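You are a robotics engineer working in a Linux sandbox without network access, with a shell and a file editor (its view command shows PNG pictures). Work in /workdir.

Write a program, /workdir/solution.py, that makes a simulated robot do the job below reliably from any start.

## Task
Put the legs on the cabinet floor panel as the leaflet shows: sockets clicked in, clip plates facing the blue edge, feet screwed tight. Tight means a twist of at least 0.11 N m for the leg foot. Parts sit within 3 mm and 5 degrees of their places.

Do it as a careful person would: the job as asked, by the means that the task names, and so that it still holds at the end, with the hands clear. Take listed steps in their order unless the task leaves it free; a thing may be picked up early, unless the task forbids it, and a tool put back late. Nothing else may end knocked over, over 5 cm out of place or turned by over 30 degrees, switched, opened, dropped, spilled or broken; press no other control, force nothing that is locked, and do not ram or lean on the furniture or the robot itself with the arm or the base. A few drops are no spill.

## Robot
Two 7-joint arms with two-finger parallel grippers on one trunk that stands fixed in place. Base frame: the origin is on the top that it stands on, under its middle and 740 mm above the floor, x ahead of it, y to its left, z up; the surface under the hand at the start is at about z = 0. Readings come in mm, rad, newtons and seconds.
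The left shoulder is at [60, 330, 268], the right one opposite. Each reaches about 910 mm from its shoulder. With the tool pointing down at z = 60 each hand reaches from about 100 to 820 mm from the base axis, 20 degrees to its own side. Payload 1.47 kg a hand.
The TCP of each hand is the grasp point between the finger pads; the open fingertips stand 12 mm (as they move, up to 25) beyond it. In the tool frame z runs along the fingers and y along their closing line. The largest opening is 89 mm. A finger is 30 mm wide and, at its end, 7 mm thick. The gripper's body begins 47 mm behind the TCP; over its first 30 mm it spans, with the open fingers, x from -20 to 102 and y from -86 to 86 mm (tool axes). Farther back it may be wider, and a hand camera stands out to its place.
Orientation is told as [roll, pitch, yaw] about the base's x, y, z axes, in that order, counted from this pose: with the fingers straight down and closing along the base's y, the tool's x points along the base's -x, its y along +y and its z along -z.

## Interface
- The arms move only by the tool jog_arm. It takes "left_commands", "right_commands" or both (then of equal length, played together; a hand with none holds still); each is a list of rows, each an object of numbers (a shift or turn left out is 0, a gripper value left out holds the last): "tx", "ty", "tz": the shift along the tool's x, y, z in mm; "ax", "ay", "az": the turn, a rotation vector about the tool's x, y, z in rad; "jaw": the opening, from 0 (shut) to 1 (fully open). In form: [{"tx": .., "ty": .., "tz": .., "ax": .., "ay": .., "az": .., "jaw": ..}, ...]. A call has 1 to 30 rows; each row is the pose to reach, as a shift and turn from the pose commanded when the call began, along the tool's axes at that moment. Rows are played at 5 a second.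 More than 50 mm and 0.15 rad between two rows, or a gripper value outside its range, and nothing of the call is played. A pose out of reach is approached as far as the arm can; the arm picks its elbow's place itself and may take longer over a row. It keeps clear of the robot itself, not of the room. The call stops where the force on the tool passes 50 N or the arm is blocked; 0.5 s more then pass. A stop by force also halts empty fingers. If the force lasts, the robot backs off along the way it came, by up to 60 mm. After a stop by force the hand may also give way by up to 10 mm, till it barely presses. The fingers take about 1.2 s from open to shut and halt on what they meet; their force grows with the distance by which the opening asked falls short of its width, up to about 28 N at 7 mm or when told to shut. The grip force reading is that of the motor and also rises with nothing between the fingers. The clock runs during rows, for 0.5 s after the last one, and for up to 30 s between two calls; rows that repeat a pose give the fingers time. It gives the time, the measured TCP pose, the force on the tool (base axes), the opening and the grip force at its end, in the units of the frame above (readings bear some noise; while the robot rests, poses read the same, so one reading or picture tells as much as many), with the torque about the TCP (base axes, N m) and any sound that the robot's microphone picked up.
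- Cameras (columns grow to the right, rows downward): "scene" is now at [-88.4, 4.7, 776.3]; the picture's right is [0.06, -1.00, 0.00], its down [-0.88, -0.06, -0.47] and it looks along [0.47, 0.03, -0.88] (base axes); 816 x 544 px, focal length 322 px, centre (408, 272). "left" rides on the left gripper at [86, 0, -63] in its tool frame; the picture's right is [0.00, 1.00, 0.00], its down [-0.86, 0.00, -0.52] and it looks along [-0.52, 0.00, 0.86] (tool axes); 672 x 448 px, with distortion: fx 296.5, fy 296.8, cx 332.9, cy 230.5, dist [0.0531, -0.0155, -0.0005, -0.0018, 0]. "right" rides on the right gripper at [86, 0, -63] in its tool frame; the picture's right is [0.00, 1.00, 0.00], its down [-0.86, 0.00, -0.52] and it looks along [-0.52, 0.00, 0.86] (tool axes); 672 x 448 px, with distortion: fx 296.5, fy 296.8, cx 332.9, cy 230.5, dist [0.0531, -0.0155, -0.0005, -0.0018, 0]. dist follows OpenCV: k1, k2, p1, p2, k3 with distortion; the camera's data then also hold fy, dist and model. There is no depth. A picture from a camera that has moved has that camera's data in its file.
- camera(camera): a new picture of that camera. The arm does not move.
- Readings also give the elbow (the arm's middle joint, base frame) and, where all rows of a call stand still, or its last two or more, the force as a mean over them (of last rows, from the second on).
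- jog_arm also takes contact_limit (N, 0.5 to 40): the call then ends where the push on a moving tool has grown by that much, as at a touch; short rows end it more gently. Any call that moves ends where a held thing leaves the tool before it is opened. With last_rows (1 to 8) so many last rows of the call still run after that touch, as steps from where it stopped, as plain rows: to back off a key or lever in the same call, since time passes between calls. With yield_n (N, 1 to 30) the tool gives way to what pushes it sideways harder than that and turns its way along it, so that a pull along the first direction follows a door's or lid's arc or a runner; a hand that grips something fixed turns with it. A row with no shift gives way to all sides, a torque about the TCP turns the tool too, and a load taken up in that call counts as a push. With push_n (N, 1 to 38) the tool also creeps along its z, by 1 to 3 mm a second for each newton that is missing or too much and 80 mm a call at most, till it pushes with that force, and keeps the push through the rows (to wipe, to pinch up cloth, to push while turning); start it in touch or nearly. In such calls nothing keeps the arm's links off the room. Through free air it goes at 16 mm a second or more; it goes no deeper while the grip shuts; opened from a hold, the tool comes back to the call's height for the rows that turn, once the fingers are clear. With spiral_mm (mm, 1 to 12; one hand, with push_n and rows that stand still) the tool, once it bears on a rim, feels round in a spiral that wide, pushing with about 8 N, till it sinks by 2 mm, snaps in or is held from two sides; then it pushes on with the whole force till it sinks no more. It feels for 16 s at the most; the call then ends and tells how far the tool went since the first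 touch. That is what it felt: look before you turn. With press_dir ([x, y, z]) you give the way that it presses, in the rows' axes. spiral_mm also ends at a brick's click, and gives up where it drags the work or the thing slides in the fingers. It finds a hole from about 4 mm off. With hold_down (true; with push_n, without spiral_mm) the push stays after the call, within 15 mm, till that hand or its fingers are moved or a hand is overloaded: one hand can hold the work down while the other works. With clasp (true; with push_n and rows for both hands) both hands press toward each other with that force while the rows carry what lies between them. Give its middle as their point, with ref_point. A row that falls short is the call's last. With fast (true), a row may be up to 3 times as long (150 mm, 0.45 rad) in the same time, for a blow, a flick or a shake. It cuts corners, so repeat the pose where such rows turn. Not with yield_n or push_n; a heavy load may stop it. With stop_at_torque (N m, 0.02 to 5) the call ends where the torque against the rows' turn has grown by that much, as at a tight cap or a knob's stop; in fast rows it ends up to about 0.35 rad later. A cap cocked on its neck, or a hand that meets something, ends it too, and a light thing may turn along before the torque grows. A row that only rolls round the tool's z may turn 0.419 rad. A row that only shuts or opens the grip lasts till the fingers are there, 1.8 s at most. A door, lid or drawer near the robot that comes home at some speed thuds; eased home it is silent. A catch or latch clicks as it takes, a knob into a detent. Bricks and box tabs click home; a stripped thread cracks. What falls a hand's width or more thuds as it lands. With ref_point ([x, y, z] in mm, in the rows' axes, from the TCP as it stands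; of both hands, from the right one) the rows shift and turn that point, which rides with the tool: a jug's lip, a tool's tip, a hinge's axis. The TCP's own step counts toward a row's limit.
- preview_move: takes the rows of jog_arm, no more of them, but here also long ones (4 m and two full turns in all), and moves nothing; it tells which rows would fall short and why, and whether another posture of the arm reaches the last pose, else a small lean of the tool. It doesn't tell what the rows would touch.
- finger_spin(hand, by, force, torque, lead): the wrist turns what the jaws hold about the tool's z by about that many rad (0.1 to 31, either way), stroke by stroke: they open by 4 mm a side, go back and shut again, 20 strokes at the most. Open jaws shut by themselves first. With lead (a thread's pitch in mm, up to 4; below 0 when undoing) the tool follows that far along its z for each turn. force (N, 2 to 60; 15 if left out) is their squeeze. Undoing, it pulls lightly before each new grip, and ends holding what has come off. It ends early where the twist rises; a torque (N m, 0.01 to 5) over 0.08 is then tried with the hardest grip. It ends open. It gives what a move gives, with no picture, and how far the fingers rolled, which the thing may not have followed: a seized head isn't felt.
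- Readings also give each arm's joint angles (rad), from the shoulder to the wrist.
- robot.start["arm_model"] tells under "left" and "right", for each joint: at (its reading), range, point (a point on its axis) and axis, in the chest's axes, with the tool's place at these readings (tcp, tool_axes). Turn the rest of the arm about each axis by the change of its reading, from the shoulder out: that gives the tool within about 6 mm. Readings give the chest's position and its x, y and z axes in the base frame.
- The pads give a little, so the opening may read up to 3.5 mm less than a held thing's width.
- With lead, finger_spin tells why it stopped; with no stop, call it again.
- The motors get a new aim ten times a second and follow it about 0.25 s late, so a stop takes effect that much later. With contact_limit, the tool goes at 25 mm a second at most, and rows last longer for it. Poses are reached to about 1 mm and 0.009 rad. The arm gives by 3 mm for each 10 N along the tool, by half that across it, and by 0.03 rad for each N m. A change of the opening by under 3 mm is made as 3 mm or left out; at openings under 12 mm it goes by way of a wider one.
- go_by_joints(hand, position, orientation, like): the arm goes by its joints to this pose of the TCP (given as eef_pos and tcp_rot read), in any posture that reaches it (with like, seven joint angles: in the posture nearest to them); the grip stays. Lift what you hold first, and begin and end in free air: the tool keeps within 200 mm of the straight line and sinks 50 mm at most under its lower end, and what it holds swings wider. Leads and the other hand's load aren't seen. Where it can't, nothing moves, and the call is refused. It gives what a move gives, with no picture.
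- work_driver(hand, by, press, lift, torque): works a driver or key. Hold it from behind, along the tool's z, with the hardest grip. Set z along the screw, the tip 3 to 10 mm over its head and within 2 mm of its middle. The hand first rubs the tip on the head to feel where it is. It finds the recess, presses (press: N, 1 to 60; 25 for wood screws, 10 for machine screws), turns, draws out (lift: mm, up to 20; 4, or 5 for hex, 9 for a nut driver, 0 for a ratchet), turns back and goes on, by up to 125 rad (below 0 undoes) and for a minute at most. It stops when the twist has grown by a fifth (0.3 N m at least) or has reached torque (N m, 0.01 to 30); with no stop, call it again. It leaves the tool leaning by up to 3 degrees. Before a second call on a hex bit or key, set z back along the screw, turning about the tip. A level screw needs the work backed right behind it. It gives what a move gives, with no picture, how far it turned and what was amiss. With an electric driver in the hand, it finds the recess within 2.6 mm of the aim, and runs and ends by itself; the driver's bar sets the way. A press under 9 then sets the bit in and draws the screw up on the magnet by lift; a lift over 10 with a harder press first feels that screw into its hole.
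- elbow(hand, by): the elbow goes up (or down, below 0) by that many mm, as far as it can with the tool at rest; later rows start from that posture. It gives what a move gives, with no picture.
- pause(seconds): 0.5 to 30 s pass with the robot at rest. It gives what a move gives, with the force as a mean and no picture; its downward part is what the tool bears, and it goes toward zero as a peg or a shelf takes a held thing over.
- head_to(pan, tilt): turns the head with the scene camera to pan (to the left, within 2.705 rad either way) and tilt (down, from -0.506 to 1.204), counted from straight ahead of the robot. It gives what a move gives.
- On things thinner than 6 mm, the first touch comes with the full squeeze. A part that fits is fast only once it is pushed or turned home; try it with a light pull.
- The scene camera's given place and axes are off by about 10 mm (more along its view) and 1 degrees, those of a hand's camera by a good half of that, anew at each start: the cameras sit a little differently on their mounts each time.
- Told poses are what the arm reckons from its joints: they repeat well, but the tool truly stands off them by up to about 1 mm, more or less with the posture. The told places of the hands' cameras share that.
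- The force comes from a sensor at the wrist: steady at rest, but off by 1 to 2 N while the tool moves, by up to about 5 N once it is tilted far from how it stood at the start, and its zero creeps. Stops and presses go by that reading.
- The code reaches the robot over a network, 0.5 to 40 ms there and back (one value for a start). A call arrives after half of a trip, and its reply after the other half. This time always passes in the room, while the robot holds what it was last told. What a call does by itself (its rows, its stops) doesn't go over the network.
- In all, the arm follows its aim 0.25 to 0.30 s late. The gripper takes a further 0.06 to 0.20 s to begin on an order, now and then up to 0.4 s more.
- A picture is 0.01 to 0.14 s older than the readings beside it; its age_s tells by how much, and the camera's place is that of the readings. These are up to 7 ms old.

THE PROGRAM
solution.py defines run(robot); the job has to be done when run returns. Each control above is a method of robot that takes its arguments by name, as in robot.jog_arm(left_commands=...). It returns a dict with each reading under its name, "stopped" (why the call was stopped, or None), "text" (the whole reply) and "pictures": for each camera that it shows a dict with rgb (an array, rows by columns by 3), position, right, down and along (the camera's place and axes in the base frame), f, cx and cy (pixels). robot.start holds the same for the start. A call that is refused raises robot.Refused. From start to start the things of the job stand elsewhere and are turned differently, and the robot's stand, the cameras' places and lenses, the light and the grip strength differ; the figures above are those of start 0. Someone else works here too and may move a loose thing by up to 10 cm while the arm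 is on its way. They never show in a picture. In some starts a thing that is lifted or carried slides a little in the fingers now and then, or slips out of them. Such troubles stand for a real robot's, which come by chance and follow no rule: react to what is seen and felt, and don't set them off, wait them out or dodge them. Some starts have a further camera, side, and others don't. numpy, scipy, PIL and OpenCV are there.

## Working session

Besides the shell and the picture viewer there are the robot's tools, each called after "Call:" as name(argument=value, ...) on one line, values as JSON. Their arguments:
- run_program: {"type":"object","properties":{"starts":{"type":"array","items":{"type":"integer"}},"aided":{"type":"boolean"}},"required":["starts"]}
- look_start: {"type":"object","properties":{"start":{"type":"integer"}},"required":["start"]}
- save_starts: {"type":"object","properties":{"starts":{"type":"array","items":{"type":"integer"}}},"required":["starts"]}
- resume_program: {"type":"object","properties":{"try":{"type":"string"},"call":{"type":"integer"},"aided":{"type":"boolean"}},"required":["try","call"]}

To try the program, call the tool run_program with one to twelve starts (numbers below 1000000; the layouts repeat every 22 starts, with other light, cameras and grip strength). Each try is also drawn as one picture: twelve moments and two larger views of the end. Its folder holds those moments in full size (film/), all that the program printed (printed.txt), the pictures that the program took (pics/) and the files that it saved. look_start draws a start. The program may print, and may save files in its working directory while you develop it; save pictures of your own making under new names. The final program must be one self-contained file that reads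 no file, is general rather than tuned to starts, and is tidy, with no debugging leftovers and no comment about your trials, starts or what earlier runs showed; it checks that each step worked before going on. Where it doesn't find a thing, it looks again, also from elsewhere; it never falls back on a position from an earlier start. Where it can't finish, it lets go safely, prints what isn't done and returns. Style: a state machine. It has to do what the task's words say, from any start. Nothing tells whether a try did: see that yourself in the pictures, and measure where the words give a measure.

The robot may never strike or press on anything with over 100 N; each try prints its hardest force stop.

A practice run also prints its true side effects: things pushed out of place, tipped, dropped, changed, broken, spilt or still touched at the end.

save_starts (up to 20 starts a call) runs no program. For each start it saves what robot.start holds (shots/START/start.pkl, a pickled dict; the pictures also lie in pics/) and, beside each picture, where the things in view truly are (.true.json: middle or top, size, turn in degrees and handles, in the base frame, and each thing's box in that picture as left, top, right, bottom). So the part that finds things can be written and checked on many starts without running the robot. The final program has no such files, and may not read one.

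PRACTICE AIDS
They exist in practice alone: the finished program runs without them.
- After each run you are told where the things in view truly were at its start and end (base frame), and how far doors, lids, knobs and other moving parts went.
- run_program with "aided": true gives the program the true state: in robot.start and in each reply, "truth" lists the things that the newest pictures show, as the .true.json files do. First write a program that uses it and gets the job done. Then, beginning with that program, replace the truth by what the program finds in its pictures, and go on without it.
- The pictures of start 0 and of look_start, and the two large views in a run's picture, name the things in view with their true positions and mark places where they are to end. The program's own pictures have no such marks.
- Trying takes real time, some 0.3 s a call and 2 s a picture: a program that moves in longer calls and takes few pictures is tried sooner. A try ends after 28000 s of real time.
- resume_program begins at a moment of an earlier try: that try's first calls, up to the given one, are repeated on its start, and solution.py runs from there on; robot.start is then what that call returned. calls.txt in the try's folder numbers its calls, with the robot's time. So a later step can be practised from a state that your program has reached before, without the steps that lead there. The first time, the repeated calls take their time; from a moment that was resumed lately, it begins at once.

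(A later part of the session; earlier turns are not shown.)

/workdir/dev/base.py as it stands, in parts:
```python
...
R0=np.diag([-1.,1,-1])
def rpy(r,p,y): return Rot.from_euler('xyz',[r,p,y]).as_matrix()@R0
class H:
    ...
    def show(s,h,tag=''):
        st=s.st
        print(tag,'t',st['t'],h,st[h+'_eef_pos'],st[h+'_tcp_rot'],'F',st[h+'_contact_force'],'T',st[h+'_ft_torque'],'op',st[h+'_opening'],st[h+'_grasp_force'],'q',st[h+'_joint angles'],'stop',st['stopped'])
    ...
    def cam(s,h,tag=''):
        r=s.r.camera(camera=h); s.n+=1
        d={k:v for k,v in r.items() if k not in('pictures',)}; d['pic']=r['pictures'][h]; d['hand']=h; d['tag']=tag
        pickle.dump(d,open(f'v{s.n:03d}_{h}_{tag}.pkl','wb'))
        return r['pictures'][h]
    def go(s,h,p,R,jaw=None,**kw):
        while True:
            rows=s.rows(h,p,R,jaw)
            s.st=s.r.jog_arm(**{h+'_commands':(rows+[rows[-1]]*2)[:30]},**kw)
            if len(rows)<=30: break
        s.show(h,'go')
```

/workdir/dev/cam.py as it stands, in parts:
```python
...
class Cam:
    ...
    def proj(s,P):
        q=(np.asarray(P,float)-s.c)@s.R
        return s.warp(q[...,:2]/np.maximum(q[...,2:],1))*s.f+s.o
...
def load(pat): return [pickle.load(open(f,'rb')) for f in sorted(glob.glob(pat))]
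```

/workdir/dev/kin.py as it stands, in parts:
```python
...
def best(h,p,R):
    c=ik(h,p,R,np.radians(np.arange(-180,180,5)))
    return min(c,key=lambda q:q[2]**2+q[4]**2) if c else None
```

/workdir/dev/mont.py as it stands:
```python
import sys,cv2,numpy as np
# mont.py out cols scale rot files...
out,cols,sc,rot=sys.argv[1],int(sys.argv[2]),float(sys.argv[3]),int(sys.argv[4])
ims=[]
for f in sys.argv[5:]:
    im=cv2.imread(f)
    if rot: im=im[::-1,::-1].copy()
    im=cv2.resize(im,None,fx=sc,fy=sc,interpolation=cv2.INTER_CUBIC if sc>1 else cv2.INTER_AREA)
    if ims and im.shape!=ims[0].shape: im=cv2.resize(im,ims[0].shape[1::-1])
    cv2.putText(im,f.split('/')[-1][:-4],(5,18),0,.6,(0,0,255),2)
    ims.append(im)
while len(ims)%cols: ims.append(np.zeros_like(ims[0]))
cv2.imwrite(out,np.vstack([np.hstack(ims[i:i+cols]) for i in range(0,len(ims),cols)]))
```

```bash
cd /workdir/dev; cat >> cam.py <<'E'
import json
def loadpic(f):
    p=json.load(open(f[:-4]+'.json')); p['rgb']=cv2.imread(f)[:,:,::-1].copy(); return p
def side(c,ctr,z0,z1,half=40,res=.2,gamma=.6):
    """resample the vertical plane through ctr that faces the camera"""
    d=np.array(ctr[:2])-c.c[:2]; d/=np.linalg.norm(d); r=np.array([d[1],-d[0],0])
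    u=np.arange(-half,half,res); z=np.arange(z1,z0,-res); Z,U=np.meshgrid(z,u,indexing='ij')
    P=np.array([ctr[0],ctr[1],0])+U[...,None]*r+Z[...,None]*np.array([0,0,1.])
    uv=c.proj(P).astype(np.float32); im=cv2.remap(c.pic['rgb'],uv[...,0],uv[...,1],cv2.INTER_CUBIC)
    return (255*(im/255.)**gamma).astype(np.uint8)
def circ(c,r,z,n=60):
    t=np.linspace(0,2*np.pi,n); return np.stack([c[0]+r*np.cos(t),c[1]+r*np.sin(t),t*0+z],1)
def zoom(c,curves,ctr,half=90,k=4,gamma=.6,rot=True):
    u,v=np.round(c.proj(ctr)).astype(int)
    im=cv2.copyMakeBorder(c.pic['rgb'],400,400,400,400,0)[v-half+400:v+half+400,u-half+400:u+half+400]
    im=(255*(cv2.resize(im,None,fx=k,fy=k,interpolation=cv2.INTER_CUBIC)/255.)**gamma).astype(np.uint8)[:,:,::-1].copy()
    for P in curves:
        for q in (c.proj(P)-[u-half,v-half]+.5)*k-.5: cv2.circle(im,tuple(np.round(q).astype(int)),1,(0,255,0),-1)
    return im[::-1,::-1].copy() if rot else im
E
cat > t4.py <<'E'
from cam import *
p=np.load('cal0.npy'); fr=p[17:24]
L=lambda n:Cam(loadpic(f'../runs/004_start0/pics/{n}_right.png'),fr)
a=zoom(L('030'),[circ((198,-167),24,35),circ((198,-167),29,17),circ((198,-167),17.2,0)],(198,-167,20),75,4)
b=zoom(L('033'),[circ((443,-160),14,105),circ((443,-160),19,83),circ((443,-160),19,18)],(443,-160,60),75,4)
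c=zoom(L('037'),[circ((502,-388),27,38),circ((502,-388),27,26),circ((502,-388),19,0)],(502,-388,20),75,4)
d=zoom(L('024'),[circ((394,-287),1,20)],(394,-287,10),75,4)
e=zoom(L('022'),[circ((443,-160),14,105),circ((443,-160),19,83),circ((443,-160),19,18)],(443,-160,40),50,6)
f=zoom(L('041'),[circ((443,-160),14,105),circ((443,-160),19,83),circ((443,-160),19,18)],(443,-160,40),50,6)
cv2.imwrite('../view/a.png',np.vstack([np.hstack([a,b,c]),np.hstack([d,e,f])]))
E
python3 t4.py
```

```text
(no output)
```

View /workdir/view/a.png

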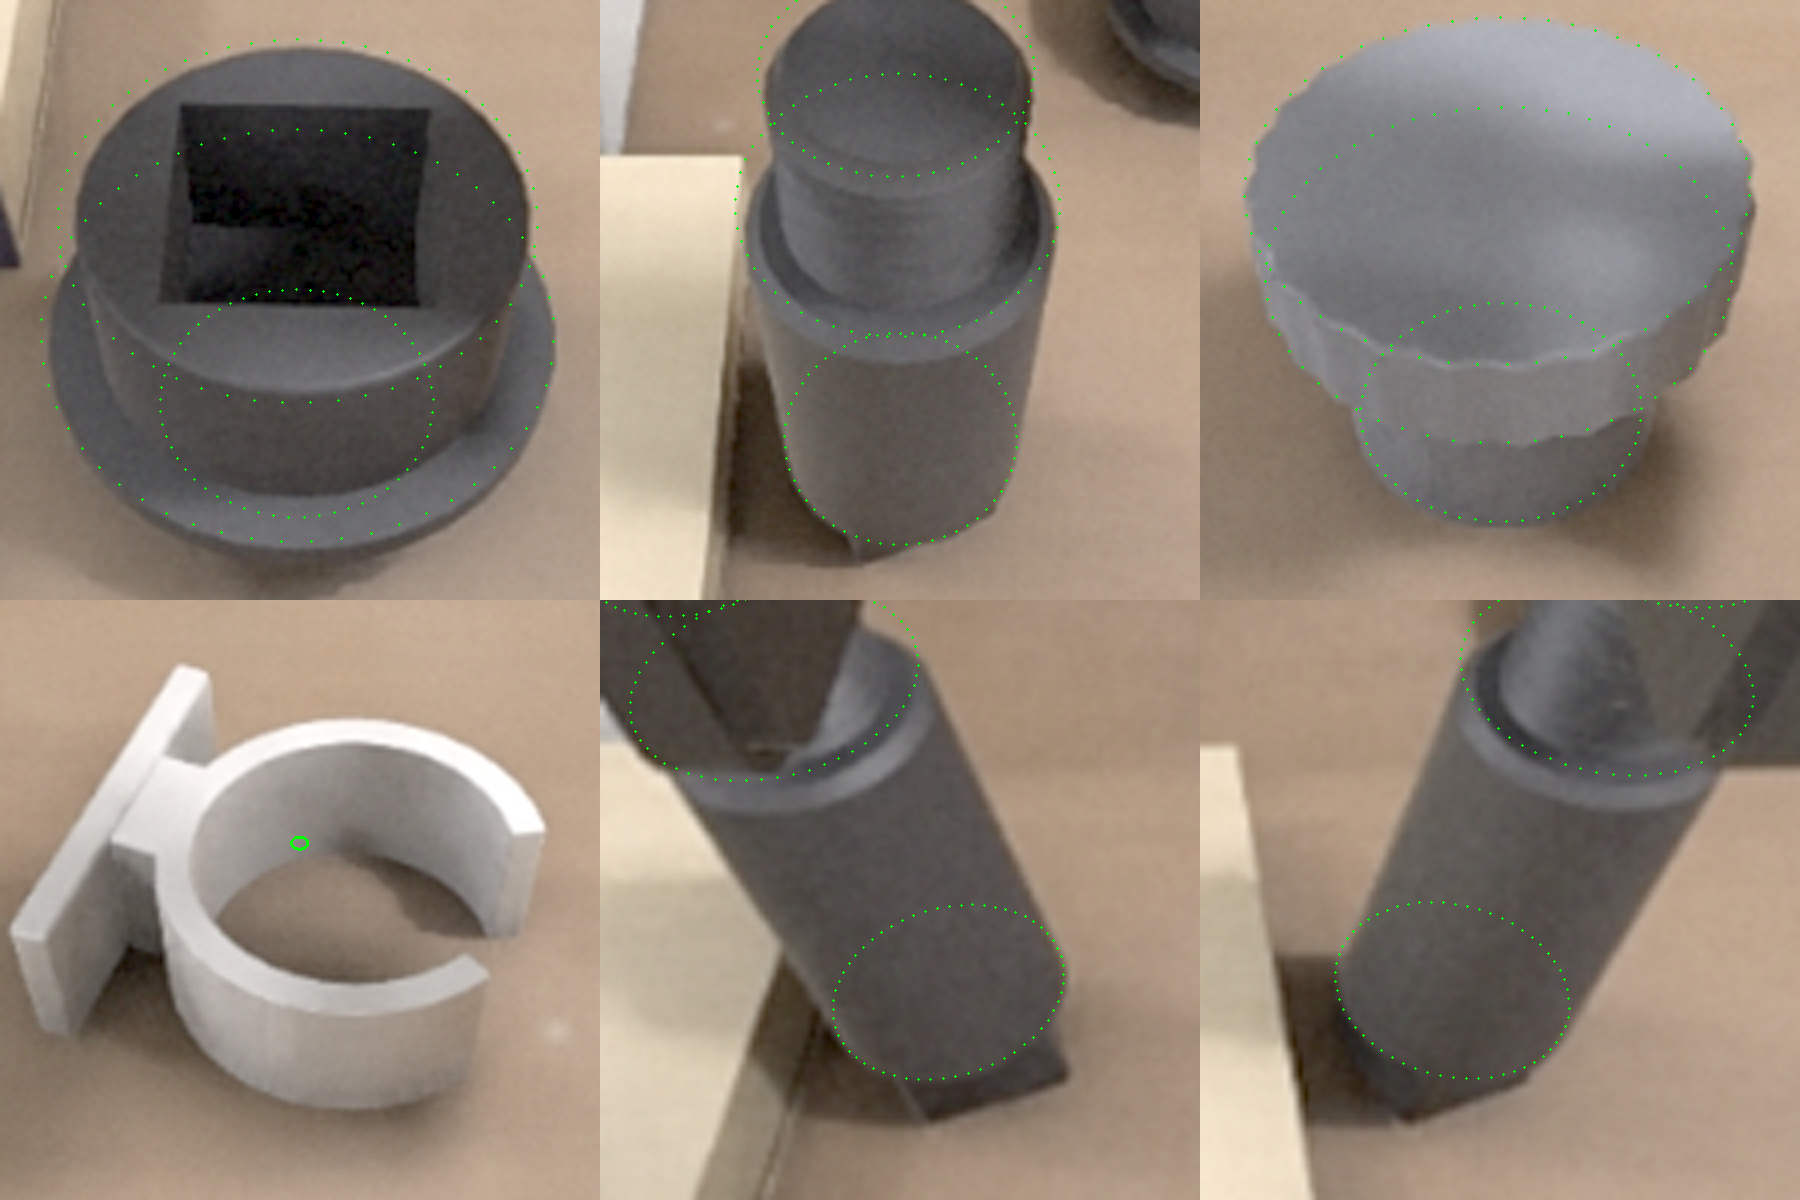

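```bash
cd /workdir; cat >> dev/kin.py <<'E'
def gj(g,h,p,R,q=None):
    if q is None: q=best(h,p,R)
    e=Rot.from_matrix(R@R0).as_euler('xyz')
    g.st=g.r.go_by_joints(hand=h,position=[float(v) for v in p],orientation=[float(v) for v in e],like=[float(v) for v in q]); g.show(h,'gj'); print('   like',np.round(q,3))
def extra(g):
    print('   EXTRA',{k:v for k,v in g.st.items() if not any(k.endswith(e) for e in('_eef_pos','_tcp_rot','_contact_force','_ft_torque','_opening','_grasp_force','angles','_elbow')) and k not in('text','pictures','truth','t','chest position','chest axes','head pan, tilt') and 'allow a turn' not in k})
def rows(g,h,rs,**kw):
    g.st=g.r.jog_arm(**{h+'_commands':rs},**kw); g.show(h,'rows'+str(kw)); extra(g)
def Y(d): return rpy(0,0,np.radians(d))
E
cat dev/base.py dev/kin.py > solution.py; cat >> solution.py <<'E'
def run(robot):
    g=H(robot); h='right'
    gj(g,'left',[330,130,230],rpy(0,-1.03,0)); extra(g)
    def showit(tag,z):
        gj(g,h,[400,-100,260],Y(-90)); g.go(h,[385,110,z],Y(-90)); g.cam('left',tag); g.cam(h,tag)
        g.go(h,[385,110,z],Y(-45)); g.cam('left',tag); g.go(h,[385,-70,z],Y(-45))
    # socket
    gj(g,h,[549,-232,160],Y(-120),); g.cam(h,'sock')
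    g.go(h,[549,-232,75],Y(-120),jaw=.8); g.cam(h,'sock')
    g.go(h,[549,-232,42],Y(-120))
    rows(g,h,[{'jaw':0}]); g.cam(h,'sockheld')
    g.go(h,[549,-232,200],Y(-120)); g.cam(h,'sockheld')
    gj(g,h,[275,-70,180],Y(-90))
    g.go(h,[275,-70,100],Y(-90)); g.cam(h,'sockheld')
    g.go(h,[275,-70,68],Y(-90)); g.cam(h,'sockheld')
    rows(g,h,[{'tz':2*k} for k in range(1,14)],contact_limit=4); g.cam(h,'sockheld')
    rows(g,h,[{}]*5,push_n=10)
    rows(g,h,[{}]*5,push_n=20)
    rows(g,h,[{}]*5,push_n=30)
    rows(g,h,[{}]*5,push_n=38); g.cam(h,'sockheld')
    rows(g,h,[{'jaw':.8}])
    g.go(h,[275,-70,120],Y(-90)); g.cam(h,'sockin')
E
```

```text
(no output)
```

Call:
run_program(starts=[0], aided=true)

```text
start 0: the program crashed; ended at 0 s after 1 calls; force stops 0; side effects: none; picture: runs/006_start0/film.png
truly, at the start (base frame, mm): cabinet leg middle [295.0, 476.0, 52.0], turned -79.0 degrees; toe kick clip middle [551.0, 410.0, 10.0], turned 154.0 degrees; cabinet leg middle [443.0, -160.0, 52.0], turned -157.0 degrees; toe kick clip middle [394.0, -287.0, 10.0], turned 160.0 degrees; cabinet leg middle [418.0, 347.0, 52.0], turned 95.0 degrees; cabinet leg middle [64.0, -204.0, 52.0], turned 142.0 degrees; leg socket middle [432.0, 455.0, 18.0], turned 167.0 degrees; leg foot middle [162.0, 393.0, 19.0], turned 163.0 degrees; leg socket middle [198.0, -167.0, 18.0], turned -1.0 degrees; leg foot middle [236.0, -417.0, 19.0], turned -14.0 degrees; leg socket middle [185.0, 304.0, 18.0], turned 169.0 degrees; leg foot middle [451.0, 577.0, 19.0], turned -92.0 degrees; leg socket middle [549.0, -232.0, 18.0], turned 60.0 degrees; leg foot middle [502.0, -388.0, 19.0], turned -55.0 degrees; leaflet middle [601.0, 108.0, 133.0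], turned -90.0 degrees
truly, at the end (base frame, mm): cabinet leg middle [295.0, 476.0, 52.0], turned -79.0 degrees; toe kick clip middle [551.0, 410.0, 10.0], turned 154.0 degrees; cabinet leg middle [443.0, -160.0, 52.0], turned -157.0 degrees; toe kick clip middle [394.0, -287.0, 10.0], turned 160.0 degrees; cabinet leg middle [418.0, 347.0, 52.0], turned 95.0 degrees; cabinet leg middle [64.0, -204.0, 52.0], turned 142.0 degrees; leg socket middle [432.0, 455.0, 18.0], turned 167.0 degrees; leg foot middle [162.0, 393.0, 19.0], turned 163.0 degrees; leg socket middle [198.0, -167.0, 18.0], turned -1.0 degrees; leg foot middle [236.0, -417.0, 19.0], turned -14.0 degrees; leg socket middle [185.0, 304.0, 18.0], turned 169.0 degrees; leg foot middle [451.0, 577.0, 19.0], turned -92.0 degrees; leg socket middle [549.0, -232.0, 18.0], turned 60.0 degrees; leg foot middle [502.0, -388.0, 19.0], turned -55.0 degrees; leaflet middle [601.0, 108.0, 133.0], turned -90.0 degrees
Traceback (most recent call last):
  File "solution.py", line 81, in run
    gj(g,'left',[330,130,230],rpy(0,-1.03,0)); extra(g)
    ~~^^^^^^^^^^^^^^^^^^^^^^^^^^^^^^^^^^^^^^^
  File "solution.py", line 73, in gj
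    g.st=g.r.go_by_joints(hand=h,position=[float(v) for v in p],orientation=[float(v) for v in e],like=[float(v) for v in q]); g.show(h,'gj'); print('   like',np.round(q,3))
         ~~~~~~~~~~~~~~~~^^^^^^^^^^^^^^^^^^^^^^^^^^^^^^^^^^^^^^^^^^^^^^^^^^^^^^^^^^^^^^^^^^^^^^^^^^^^^^^^^^^^^^^^^^^^^^^^^^^^
Refused: it found no way there; nothing moved
```

```bash
cd /workdir; cat dev/base.py dev/kin.py > solution.py; cat >> solution.py <<'E'
def run(robot):
    g=H(robot); h='right'
    def T(h,p,R,q=None):
        t=time.time(); t0=g.st['t']
        try: gj(g,h,p,R,q); extra(g); print('   dt',g.st['t']-t0,time.time()-t)
        except robot.Refused as e: print('REFUSED',h,p,np.round(best(h,p,R) if q is None else q,2),e,time.time()-t)
    T('left',[330,130,230],rpy(0,-1.03,0))
    T('left',[330,330,300],Y(20))
    T('left',[330,330,300],Y(180))
    T('left',[330,330,300],Y(-40))
    T('left',[330,330,300],Y(20))
    T('left',[330,330,300],Y(-20))
    T('left',[100,630,300],Y(120))
    T('right',[400,100,300],Y(-90))
    T('right',[400,-300,300],Y(-90))
    T('right',[100,-630,300],Y(-90))
    T('right',[-100,-530,300],Y(-30))
    T('right',[400,-100,200],Y(-90))
    T('right',[275,-70,100],Y(-90))
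    T('right',[443,-160,200],Y(-90))
    T('right',[400,-100,400],Y(-90))
    T('left',[400,130,230],rpy(0,-1.03,0))
E
```

```text
(no output)
```

Call:
run_program(starts=[0], aided=true)

```text
start 0: the program ran to its end; ended at 49 s after 16 calls; force stops 0; side effects: none; picture: runs/007_start0/film.png
truly, at the start (base frame, mm): cabinet leg middle [295.0, 476.0, 52.0], turned -79.0 degrees; toe kick clip middle [551.0, 410.0, 10.0], turned 154.0 degrees; cabinet leg middle [443.0, -160.0, 52.0], turned -157.0 degrees; toe kick clip middle [394.0, -287.0, 10.0], turned 160.0 degrees; cabinet leg middle [418.0, 347.0, 52.0], turned 95.0 degrees; cabinet leg middle [64.0, -204.0, 52.0], turned 142.0 degrees; leg socket middle [432.0, 455.0, 18.0], turned 167.0 degrees; leg foot middle [162.0, 393.0, 19.0], turned 163.0 degrees; leg socket middle [198.0, -167.0, 18.0], turned -1.0 degrees; leg foot middle [236.0, -417.0, 19.0], turned -14.0 degrees; leg socket middle [185.0, 304.0, 18.0], turned 169.0 degrees; leg foot middle [451.0, 577.0, 19.0], turned -92.0 degrees; leg socket middle [549.0, -232.0, 18.0], turned 60.0 degrees; leg foot middle [502.0, -388.0, 19.0], turned -55.0 degrees; leaflet middle [601.0, 108.0, 133.0], turned -90.0 degrees
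truly, at the end (base frame, mm): cabinet leg middle [295.0, 476.0, 52.0], turned -79.0 degrees; toe kick clip middle [551.0, 410.0, 10.0], turned 154.0 degrees; cabinet leg middle [443.0, -160.0, 52.0], turned -157.0 degrees; toe kick clip middle [394.0, -287.0, 10.0], turned 160.0 degrees; cabinet leg middle [418.0, 347.0, 52.0], turned 95.0 degrees; cabinet leg middle [64.0, -204.0, 52.0], turned 142.0 degrees; leg socket middle [432.0, 455.0, 18.0], turned 167.0 degrees; leg foot middle [162.0, 393.0, 19.0], turned 163.0 degrees; leg socket middle [198.0, -167.0, 18.0], turned -1.0 degrees; leg foot middle [236.0, -417.0, 19.0], turned -14.0 degrees; leg socket middle [185.0, 304.0, 18.0], turned 169.0 degrees; leg foot middle [451.0, 577.0, 19.0], turned -92.0 degrees; leg socket middle [549.0, -232.0, 18.0], turned 60.0 degrees; leg foot middle [502.0, -388.0, 19.0], turned -55.0 degrees; leaflet middle [601.0, 108.0, 133.0], turned -90.0 degrees
truly, parts that move: jack platform slides from 0 (shut) to 220 (open) mm: -0 at the start, -0 to -0 on the way, -0 at the end
] stop None
   like [ 0.088 -0.47  -0.     2.281  0.     1.331 -1.483]
   EXTRA {'stopped': None}
   dt 2.5 1.6309154033660889
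gj t 37.8 right [100.6, -630.1, 300.1] [0.003, 0.0, -1.569] F [0.1, 0.1, 0.4] T [-0.02, 0.03, 0.0] op 88.8 0.0 q [-1.415, -0.607, -0.019, 2.377, -0.007, 1.372, -3.002] stop None
   like [-1.438 -0.608 -0.     2.378  0.     1.372 -3.009]
   EXTRA {'stopped': None}
   dt 3.299999999999997 2.5130724906921387
gj t 41.1 right [170.7, -456.7, 336.9] [-0.188, -0.023, -0.569] F [0.0, 0.0, 0.0] T [0.01, -0.01, 0.0] op 88.8 0.0 q [0.405, -1.285, -0.333, 2.461, -0.513, 2.037, -2.456] stop stopped (right hand): the arm was blocked; the commanded pose is now the measured one
   like [ 0.896 -1.985 -0.     2.085  0.     3.041 -1.722]
   EXTRA {'stopped': 'stopped (right hand): the arm was blocked; the commanded pose is now the measured one', 'the right forearm leant on something, up to 16 N': '', 'stops so far': 1, 'stopped (right hand)': 'the arm was blocked; the commanded pose is now the measured one'}
   dt 3.3000000000000043 2.5663506984710693
gj t 43.5 right [399.9, -99.4, 199.7] [0.002, -0.002, -1.572] F [-0.3, -0.1, 0.4] T [0.01, -0.05, 0.0] op 88.8 0.1 q [0.565, -0.162, 0.03, 2.302, 0.003, 1.002, -0.976] stop None
   like [ 0.595 -0.164  0.     2.302  0.     1.003 -0.976]
   EXTRA {'stopped': None, 'stops so far': 1}
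   dt 2.3999999999999986 1.7977347373962402
gj t 44.7 right [275.1, -70.8, 99.8] [0.003, -0.002, -1.572] F [0.0, 0.2, 0.4] T [-0.03, 0.01, 0.01] op 88.8 0.0 q [0.873, -0.223, 0.007, 2.69, -0.003, 0.675, -0.688] stop None
   like [ 0.88  -0.223 -0.     2.688  0.     0.676 -0.691]
   EXTRA {'stopped': None, 'stops so far': 1}
   dt 1.2000000000000028 0.7793915271759033
gj t 46.8 right [442.0, -159.0, 199.4] [0.002, 0.0, -1.571] F [-0.1, 0.3, 0.1] T [-0.03, -0.02, 0.0] op 88.8 0.0 q [0.415, -0.136, 0.007, 2.278, 0.0, 1.0, -1.15] stop None
   like [ 0.418 -0.135 -0.     2.273  0.     1.004 -1.153]
   EXTRA {'stopped': None, 'stops so far': 1}
   dt 2.0999999999999943 1.285573959350586
gj t 49.0 right [400.1, -100.5, 400.1] [0.002, 0.0, -1.571] F [0.1, 0.2, 0.2] T [-0.03, 0.02, 0.0] op 88.8 0.1 q [0.565, -0.204, 0.024, 1.763, 0.003, 1.58, -0.981] stop None
   like [ 0.595 -0.201  0.     1.761  0.     1.582 -0.976]
   EXTRA {'stopped': None, 'stops so far': 1}
   dt 2.200000000000003 1.4887354373931885
REFUSED left [400, 130, 230] [-0.17 -0.93  0.97  2.99 -0.25 -0.02 -2.02] it found no way there; nothing moved 0.07771944999694824
```

```bash
cd /workdir; cat $(ls -d runs/* | tail -1)/printed.txt
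```

```text
REFUSED left [330, 130, 230] [ 0.33 -1.1   0.77  3.09 -0.42  0.35 -1.8 ] it found no way there; nothing moved 0.13829374313354492
gj t 1.6 left [329.1, 330.4, 299.9] [-0.004, 0.002, 0.349] F [0.2, -0.2, 0.4] T [0.03, 0.03, -0.01] op 88.8 0.0 q [-0.012, -0.731, 0.005, 2.45, 0.007, 1.422, -2.801] stop None
   like [-0.    -0.73   0.     2.451 -0.     1.421 -2.793]
   EXTRA {'stopped': None}
   dt 1.6 1.118332862854004
gj t 5.5 left [330.3, 330.3, 299.6] [0.0, 0.0, 3.14] F [0.2, 0.2, 0.0] T [-0.03, 0.04, 0.0] op 88.8 0.0 q [-0.007, -0.73, 0.005, 2.452, 0.003, 1.419, -0.007] stop None
   like [ 0.    -0.73   0.     2.451 -0.     1.421 -0.   ]
   EXTRA {'stopped': None}
   dt 3.9 2.4237537384033203
gj t 9.0 left [330.2, 330.0, 300.0] [0.002, 0.0, -0.695] F [0.2, -0.6, -0.2] T [0.08, 0.02, -0.01] op 88.8 0.1 q [-0.012, -0.731, 0.01, 2.452, 0.005, 1.419, 2.442] stop None
   like [-0.    -0.73   0.     2.451 -0.     1.421  2.443]
   EXTRA {'stopped': None}
   dt 3.5 2.5288307666778564
gj t 15.6 left [330.2, 330.1, 300.0] [-0.002, 0.0, 0.345] F [0.1, 0.2, 0.1] T [-0.03, 0.02, -0.02] op 88.8 0.1 q [-0.007, -0.73, 0.005, 2.45, 0.005, 1.421, -2.801] stop None
   like [-0.    -0.73   0.     2.451 -0.     1.421 -2.793]
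   EXTRA {'stopped': None}
   dt 6.6 4.092470407485962
gj t 22.6 left [330.3, 330.2, 300.0] [0.0, -0.002, -0.351] F [0.3, 0.4, -0.2] T [-0.06, 0.05, 0.01] op 88.8 0.0 q [-0.026, -0.731, 0.017, 2.452, 0.012, 1.419, 2.777] stop None
   like [ 0.    -0.73   0.     2.451 -0.     1.421  2.793]
   EXTRA {'stopped': None}
   dt 7.000000000000002 4.505624532699585
gj t 29.2 left [100.0, 630.0, 299.8] [0.0, 0.004, 2.096] F [0.5, -0.1, 0.1] T [0.02, 0.09, 0.0] op 88.8 0.0 q [-1.4, -0.607, -0.031, 2.377, -0.016, 1.374, -2.468] stop None
   like [-1.438 -0.608  0.     2.378 -0.     1.372 -2.485]
   EXTRA {'stopped': None}
   dt 6.599999999999998 4.331193685531616
gj t 32.0 right [399.9, 100.3, 299.8] [-0.002, 0.0, -1.569] F [-0.3, 0.5, 0.4] T [-0.08, -0.04, 0.01] op 88.8 0.1 q [0.906, 0.243, -0.003, 1.531, 0.002, 1.368, -0.672] stop None
   like [ 0.902  0.242  0.     1.532  0.     1.368 -0.669]
   EXTRA {'stopped': None}
   dt 2.8000000000000007 1.8622291088104248
gj t 34.5 right [400.8, -299.6, 299.7] [0.003, 0.0, -1.569] F [0.2, 0.0, 0.2] T [-0.01, 0.02, 0.0] op 88.8 0.2 q [0.08, -0.469, 0.007, 2.283, 0.003, 1.326, -1.487] stop None
   like [ 0.088 -0.47  -0.     2.281  0.     1.331 -1.483]
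   EXTRA {'stopped': None}
   dt 2.5 1.6309154033660889
gj t 37.8 right [100.6, -630.1, 300.1] [0.003, 0.0, -1.569] F [0.1, 0.1, 0.4] T [-0.02, 0.03, 0.0] op 88.8 0.0 q [-1.415, -0.607, -0.019, 2.377, -0.007, 1.372, -3.002] stop None
   like [-1.438 -0.608 -0.     2.378  0.     1.372 -3.009]
   EXTRA {'stopped': None}
   dt 3.299999999999997 2.5130724906921387
gj t 41.1 right [170.7, -456.7, 336.9] [-0.188, -0.023, -0.569] F [0.0, 0.0, 0.0] T [0.01, -0.01, 0.0] op 88.8 0.0 q [0.405, -1.285, -0.333, 2.461, -0.513, 2.037, -2.456] stop stopped (right hand): the arm was blocked; the commanded pose is now the measured one
   like [ 0.896 -1.985 -0.     2.085  0.     3.041 -1.722]
   EXTRA {'stopped': 'stopped (right hand): the arm was blocked; the commanded pose is now the measured one', 'the right forearm leant on something, up to 16 N': '', 'stops so far': 1, 'stopped (right hand)': 'the arm was blocked; the commanded pose is now the measured one'}
   dt 3.3000000000000043 2.5663506984710693
gj t 43.5 right [399.9, -99.4, 199.7] [0.002, -0.002, -1.572] F [-0.3, -0.1, 0.4] T [0.01, -0.05, 0.0] op 88.8 0.1 q [0.565, -0.162, 0.03, 2.302, 0.003, 1.002, -0.976] stop None
   like [ 0.595 -0.164  0.     2.302  0.     1.003 -0.976]
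   EXTRA {'stopped': None, 'stops so far': 1}
   dt 2.3999999999999986 1.7977347373962402
gj t 44.7 right [275.1, -70.8, 99.8] [0.003, -0.002, -1.572] F [0.0, 0.2, 0.4] T [-0.03, 0.01, 0.01] op 88.8 0.0 q [0.873, -0.223, 0.007, 2.69, -0.003, 0.675, -0.688] stop None
   like [ 0.88  -0.223 -0.     2.688  0.     0.676 -0.691]
   EXTRA {'stopped': None, 'stops so far': 1}
   dt 1.2000000000000028 0.7793915271759033
gj t 46.8 right [442.0, -159.0, 199.4] [0.002, 0.0, -1.571] F [-0.1, 0.3, 0.1] T [-0.03, -0.02, 0.0] op 88.8 0.0 q [0.415, -0.136, 0.007, 2.278, 0.0, 1.0, -1.15] stop None
   like [ 0.418 -0.135 -0.     2.273  0.     1.004 -1.153]
   EXTRA {'stopped': None, 'stops so far': 1}
   dt 2.0999999999999943 1.285573959350586
gj t 49.0 right [400.1, -100.5, 400.1] [0.002, 0.0, -1.571] F [0.1, 0.2, 0.2] T [-0.03, 0.02, 0.0] op 88.8 0.1 q [0.565, -0.204, 0.024, 1.763, 0.003, 1.58, -0.981] stop None
   like [ 0.595 -0.201  0.     1.761  0.     1.582 -0.976]
   EXTRA {'stopped': None, 'stops so far': 1}
   dt 2.200000000000003 1.4887354373931885
REFUSED left [400, 130, 230] [-0.17 -0.93  0.97  2.99 -0.25 -0.02 -2.02] it found no way there; nothing moved 0.07771944999694824
```

```bash
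cd /workdir; cat dev/base.py dev/kin.py > solution.py; cat >> solution.py <<'E'
def run(robot):
    g=H(robot); h='right'
    g.go('left',[340,190,200],rpy(0,-0.8,0))
    def showit(tag,z):
        gj(g,h,[400,-100,260],Y(-45)); g.go(h,[400,30,z],Y(-45)); g.cam('left',tag); g.cam(h,tag)
        g.go(h,[400,30,z],Y(0)); g.cam('left',tag); g.go(h,[385,-70,z],Y(-45))
    # socket
    gj(g,h,[549,-232,160],Y(-120),); g.cam(h,'sock')
    g.go(h,[549,-232,75],Y(-120),jaw=.8); g.cam(h,'sock')
    g.go(h,[549,-232,42],Y(-120))
    rows(g,h,[{'jaw':0}]); g.cam(h,'sockheld')
    g.go(h,[549,-232,200],Y(-120)); g.cam(h,'sockheld')
    showit('socket',200)
    gj(g,h,[275,-70,180],Y(-90))
    g.go(h,[275,-70,100],Y(-90)); g.cam(h,'sockheld')
    g.go(h,[275,-70,68],Y(-90)); g.cam(h,'sockheld')
    rows(g,h,[{'tz':2*k} for k in range(1,14)],contact_limit=4); g.cam(h,'sockheld')
    rows(g,h,[{}]*5,push_n=10)
    rows(g,h,[{}]*5,push_n=20)
    rows(g,h,[{}]*5,push_n=30)
    rows(g,h,[{}]*5,push_n=38); g.cam(h,'sockheld')
    rows(g,h,[{'jaw':.8}])
    g.go(h,[275,-70,120],Y(-90)); g.cam(h,'sockin')
E
```

```text
(no output)
```

Call:
run_program(starts=[0], aided=true)

```text
start 0: the program ran to its end; ended at 35 s after 32 calls; force stops 0; side effects: none; picture: runs/008_start0/film.png
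truly, at the start (base frame, mm): cabinet leg middle [295.0, 476.0, 52.0], turned -79.0 degrees; toe kick clip middle [551.0, 410.0, 10.0], turned 154.0 degrees; cabinet leg middle [443.0, -160.0, 52.0], turned -157.0 degrees; toe kick clip middle [394.0, -287.0, 10.0], turned 160.0 degrees; cabinet leg middle [418.0, 347.0, 52.0], turned 95.0 degrees; cabinet leg middle [64.0, -204.0, 52.0], turned 142.0 degrees; leg socket middle [432.0, 455.0, 18.0], turned 167.0 degrees; leg foot middle [162.0, 393.0, 19.0], turned 163.0 degrees; leg socket middle [198.0, -167.0, 18.0], turned -1.0 degrees; leg foot middle [236.0, -417.0, 19.0], turned -14.0 degrees; leg socket middle [185.0, 304.0, 18.0], turned 169.0 degrees; leg foot middle [451.0, 577.0, 19.0], turned -92.0 degrees; leg socket middle [549.0, -232.0, 18.0], turned 60.0 degrees; leg foot middle [502.0, -388.0, 19.0], turned -55.0 degrees; leaflet middle [601.0, 108.0, 133.0], turned -90.0 degrees
truly, at the end (base frame, mm): toe kick clip middle [551.0, 410.0, 10.0], turned 154.0 degrees; cabinet leg middle [443.0, -160.0, 52.0], turned -157.0 degrees; toe kick clip middle [394.0, -287.0, 10.0], turned 160.0 degrees; cabinet leg middle [418.0, 347.0, 52.0], turned 95.0 degrees; cabinet leg middle [64.0, -204.0, 52.0], turned 142.0 degrees; leg socket middle [432.0, 455.0, 18.0], turned 167.0 degrees; leg foot middle [162.0, 393.0, 19.0], turned 163.0 degrees; leg socket middle [198.0, -167.0, 18.0], turned -1.0 degrees; leg foot middle [236.0, -417.0, 19.0], turned -14.0 degrees; leg socket middle [185.0, 304.0, 18.0], turned 169.0 degrees; leg socket middle [275.0, -70.0, 26.0], turned 91.0 degrees; leg foot middle [502.0, -388.0, 19.0], turned -55.0 degrees; leaflet middle [601.0, 108.0, 133.0], turned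 -90.0 degrees
.1, 0.2, -0.1] T [-0.03, -0.01, 0.0] op 46.0 27.6 q [0.855, -0.124, 0.026, 2.712, 0.007, 0.553, -0.696] stop None
rows{'contact_limit': 4} t 26.1 right [275.5, -69.6, 51.8] [0.0, 0.0, -1.571] F [-0.3, 0.1, 0.8] T [0.0, -0.04, 0.01] op 46.0 27.0 q [0.852, -0.07, 0.03, 2.719, 0.003, 0.492, -0.695] stop stopped in row 11 (right hand): the force on the tool changed by as much as was asked; the commanded pose now lies on the row's line, as far along as the tool got
   EXTRA {'stopped': "stopped in row 11 (right hand): the force on the tool changed by as much as was asked; the commanded pose now lies on the row's line, as far along as the tool got", 'stopped in row 11 (right hand)': "the force on the tool changed by as much as was asked; the commanded pose now lies on the row's line, as far along as the tool got"}
rows{'push_n': 10} t 27.7 right [275.6, -69.3, 51.6] [0.0, 0.0, -1.569] F [-2.8, -0.4, 8.2] T [-0.08, 0.04, 0.01] op 46.0 27.3 q [0.85, -0.068, 0.03, 2.719, 0.003, 0.49, -0.695] stop None
   EXTRA {'stopped': None, 'left_mean force': [0.53, 0.08, 0.06], 'right_mean force': [-2.91, -1.17, 8.66]}
rows{'push_n': 20} t 29.3 right [275.7, -69.2, 51.4] [-0.002, -0.002, -1.569] F [-6.0, -4.0, 18.6] T [-0.18, 0.13, 0.0] op 46.0 27.6 q [0.85, -0.066, 0.031, 2.717, 0.005, 0.492, -0.696] stop None
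   EXTRA {'stopped': None, 'left_mean force': [0.55, 0.08, 0.1], 'right_mean force': [-5.98, -4.05, 18.8]}
rows{'push_n': 30} t 30.9 right [275.4, -69.0, 48.2] [-0.004, 0.0, -1.569] F [-8.2, -6.8, 27.8] T [-0.21, 0.24, 0.0] op 46.0 27.3 q [0.85, -0.056, 0.031, 2.717, 0.01, 0.482, -0.702] stop None
   EXTRA {'stopped': None, 'left_mean force': [0.54, 0.08, 0.09], 'right_mean force': [-7.88, -6.96, 26.53], 'heard': 'snap'}
rows{'push_n': 38} t 32.4 right [275.3, -68.6, 46.9] [-0.002, -0.002, -1.569] F [-11.5, -10.3, 37.6] T [-0.28, 0.2, 0.01] op 46.0 27.9 q [0.848, -0.049, 0.033, 2.717, 0.005, 0.475, -0.695] stop None
   EXTRA {'stopped': None, 'left_mean force': [0.57, 0.08, 0.08], 'right_mean force': [-10.88, -9.98, 36.09]}
rows{} t 34.0 right [275.1, -68.7, 47.0] [0.0, 0.0, -1.569] F [0.0, 0.2, 0.5] T [-0.02, 0.0, 0.01] op 70.8 0.0 q [0.848, -0.051, 0.035, 2.719, 0.002, 0.473, -0.691] stop None
   EXTRA {'stopped': None, 'left_mean force': [0.57, 0.04, 0.08], 'right_mean force': [-0.29, 0.03, 0.62]}
go t 35.4 right [274.6, -71.4, 105.9] [0.0, 0.0, -1.569] F [0.0, 0.1, 0.0] T [-0.03, 0.0, 0.01] op 70.8 0.0 q [0.843, -0.243, 0.037, 2.686, 0.012, 0.698, -0.703] stop None
```

```bash
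cd /workdir; D=$(ls -d runs/* | tail -1); cat $D/printed.txt | sed 's/ q \[[^]]*\]//'; python3 dev/mont.py view/a.png 3 0.9 1 $(ls $D/pics/*.png | tail -n +4)
```

```text
go t 2.2 left [339.6, 190.6, 199.5] [0.003, -0.803, 0.0] F [0.4, 0.0, 0.1] T [-0.07, 0.06, 0.01] op 88.8 0.1 stop None
gj t 4.7 right [549.4, -232.4, 159.9] [-0.003, 0.0, -2.092] F [-0.1, -0.3, 0.7] T [0.04, 0.0, 0.0] op 88.8 0.0 stop None
   like [ 0.198  0.17   0.     2.037  0.     0.935 -0.849]
go t 6.1 right [548.5, -232.0, 74.9] [0.0, 0.002, -2.093] F [0.0, 0.0, 0.0] T [0.0, 0.01, 0.0] op 70.8 0.0 stop None
go t 7.3 right [549.3, -231.9, 42.3] [0.0, 0.002, -2.093] F [0.1, 0.1, 0.1] T [-0.01, 0.02, 0.0] op 70.8 0.0 stop None
rows{} t 9.2 right [549.2, -231.5, 42.5] [0.003, -0.003, -2.102] F [0.0, 0.2, 0.7] T [-0.04, 0.0, 0.0] op 46.0 26.8 stop None
   EXTRA {'stopped': None, 'left_mean force': [0.45, 0.16, 0.13], 'right_mean force': [-0.04, 0.03, 0.4]}
go t 11.1 right [548.9, -232.5, 199.6] [0.002, -0.004, -2.093] F [0.3, 0.2, -0.1] T [-0.03, 0.05, 0.0] op 46.0 26.6 stop None
gj t 12.8 right [399.6, -99.6, 260.3] [0.002, -0.002, -0.783] F [0.2, -0.4, -0.4] T [0.07, 0.03, 0.0] op 46.0 27.6 stop None
   like [ 0.595 -0.217 -0.     2.178  0.     1.181 -1.761]
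go t 14.6 right [400.4, 29.7, 199.5] [0.0, 0.002, -0.787] F [0.0, -0.1, 0.0] T [0.0, 0.01, -0.01] op 46.0 27.2 stop None
go t 16.8 right [400.2, 30.1, 199.9] [0.0, 0.0, -0.002] F [-0.1, 0.1, -0.2] T [-0.02, -0.02, -0.01] op 46.0 27.0 stop None
go t 19.0 right [384.6, -70.7, 200.1] [-0.003, 0.0, -0.784] F [0.0, 0.3, -0.4] T [-0.03, 0.0, 0.0] op 46.0 26.8 stop None
gj t 20.9 right [274.7, -70.5, 179.6] [0.002, 0.002, -1.571] F [0.1, -0.2, -0.2] T [0.03, 0.02, 0.01] op 46.0 27.8 stop None
   like [ 0.88  -0.394 -0.     2.573  0.     0.963 -0.691]
go t 22.3 right [274.8, -70.0, 100.5] [0.0, 0.002, -1.571] F [-0.2, 0.1, -0.1] T [0.0, -0.02, 0.0] op 46.0 27.2 stop None
go t 23.5 right [275.0, -69.9, 67.5] [0.0, 0.0, -1.569] F [-0.1, 0.2, -0.1] T [-0.03, -0.01, 0.0] op 46.0 27.6 stop None
rows{'contact_limit': 4} t 26.1 right [275.5, -69.6, 51.8] [0.0, 0.0, -1.571] F [-0.3, 0.1, 0.8] T [0.0, -0.04, 0.01] op 46.0 27.0 stop stopped in row 11 (right hand): the force on the tool changed by as much as was asked; the commanded pose now lies on the row's line, as far along as the tool got
   EXTRA {'stopped': "stopped in row 11 (right hand): the force on the tool changed by as much as was asked; the commanded pose now lies on the row's line, as far along as the tool got", 'stopped in row 11 (right hand)': "the force on the tool changed by as much as was asked; the commanded pose now lies on the row's line, as far along as the tool got"}
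rows{'push_n': 10} t 27.7 right [275.6, -69.3, 51.6] [0.0, 0.0, -1.569] F [-2.8, -0.4, 8.2] T [-0.08, 0.04, 0.01] op 46.0 27.3 stop None
   EXTRA {'stopped': None, 'left_mean force': [0.53, 0.08, 0.06], 'right_mean force': [-2.91, -1.17, 8.66]}
rows{'push_n': 20} t 29.3 right [275.7, -69.2, 51.4] [-0.002, -0.002, -1.569] F [-6.0, -4.0, 18.6] T [-0.18, 0.13, 0.0] op 46.0 27.6 stop None
   EXTRA {'stopped': None, 'left_mean force': [0.55, 0.08, 0.1], 'right_mean force': [-5.98, -4.05, 18.8]}
rows{'push_n': 30} t 30.9 right [275.4, -69.0, 48.2] [-0.004, 0.0, -1.569] F [-8.2, -6.8, 27.8] T [-0.21, 0.24, 0.0] op 46.0 27.3 stop None
   EXTRA {'stopped': None, 'left_mean force': [0.54, 0.08, 0.09], 'right_mean force': [-7.88, -6.96, 26.53], 'heard': 'snap'}
rows{'push_n': 38} t 32.4 right [275.3, -68.6, 46.9] [-0.002, -0.002, -1.569] F [-11.5, -10.3, 37.6] T [-0.28, 0.2, 0.01] op 46.0 27.9 stop None
   EXTRA {'stopped': None, 'left_mean force': [0.57, 0.08, 0.08], 'right_mean force': [-10.88, -9.98, 36.09]}
rows{} t 34.0 right [275.1, -68.7, 47.0] [0.0, 0.0, -1.569] F [0.0, 0.2, 0.5] T [-0.02, 0.0, 0.01] op 70.8 0.0 stop None
   EXTRA {'stopped': None, 'left_mean force': [0.57, 0.04, 0.08], 'right_mean force': [-0.29, 0.03, 0.62]}
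go t 35.4 right [274.6, -71.4, 105.9] [0.0, 0.0, -1.569] F [0.0, 0.1, 0.0] T [-0.03, 0.0, 0.01] op 70.8 0.0 stop None
```

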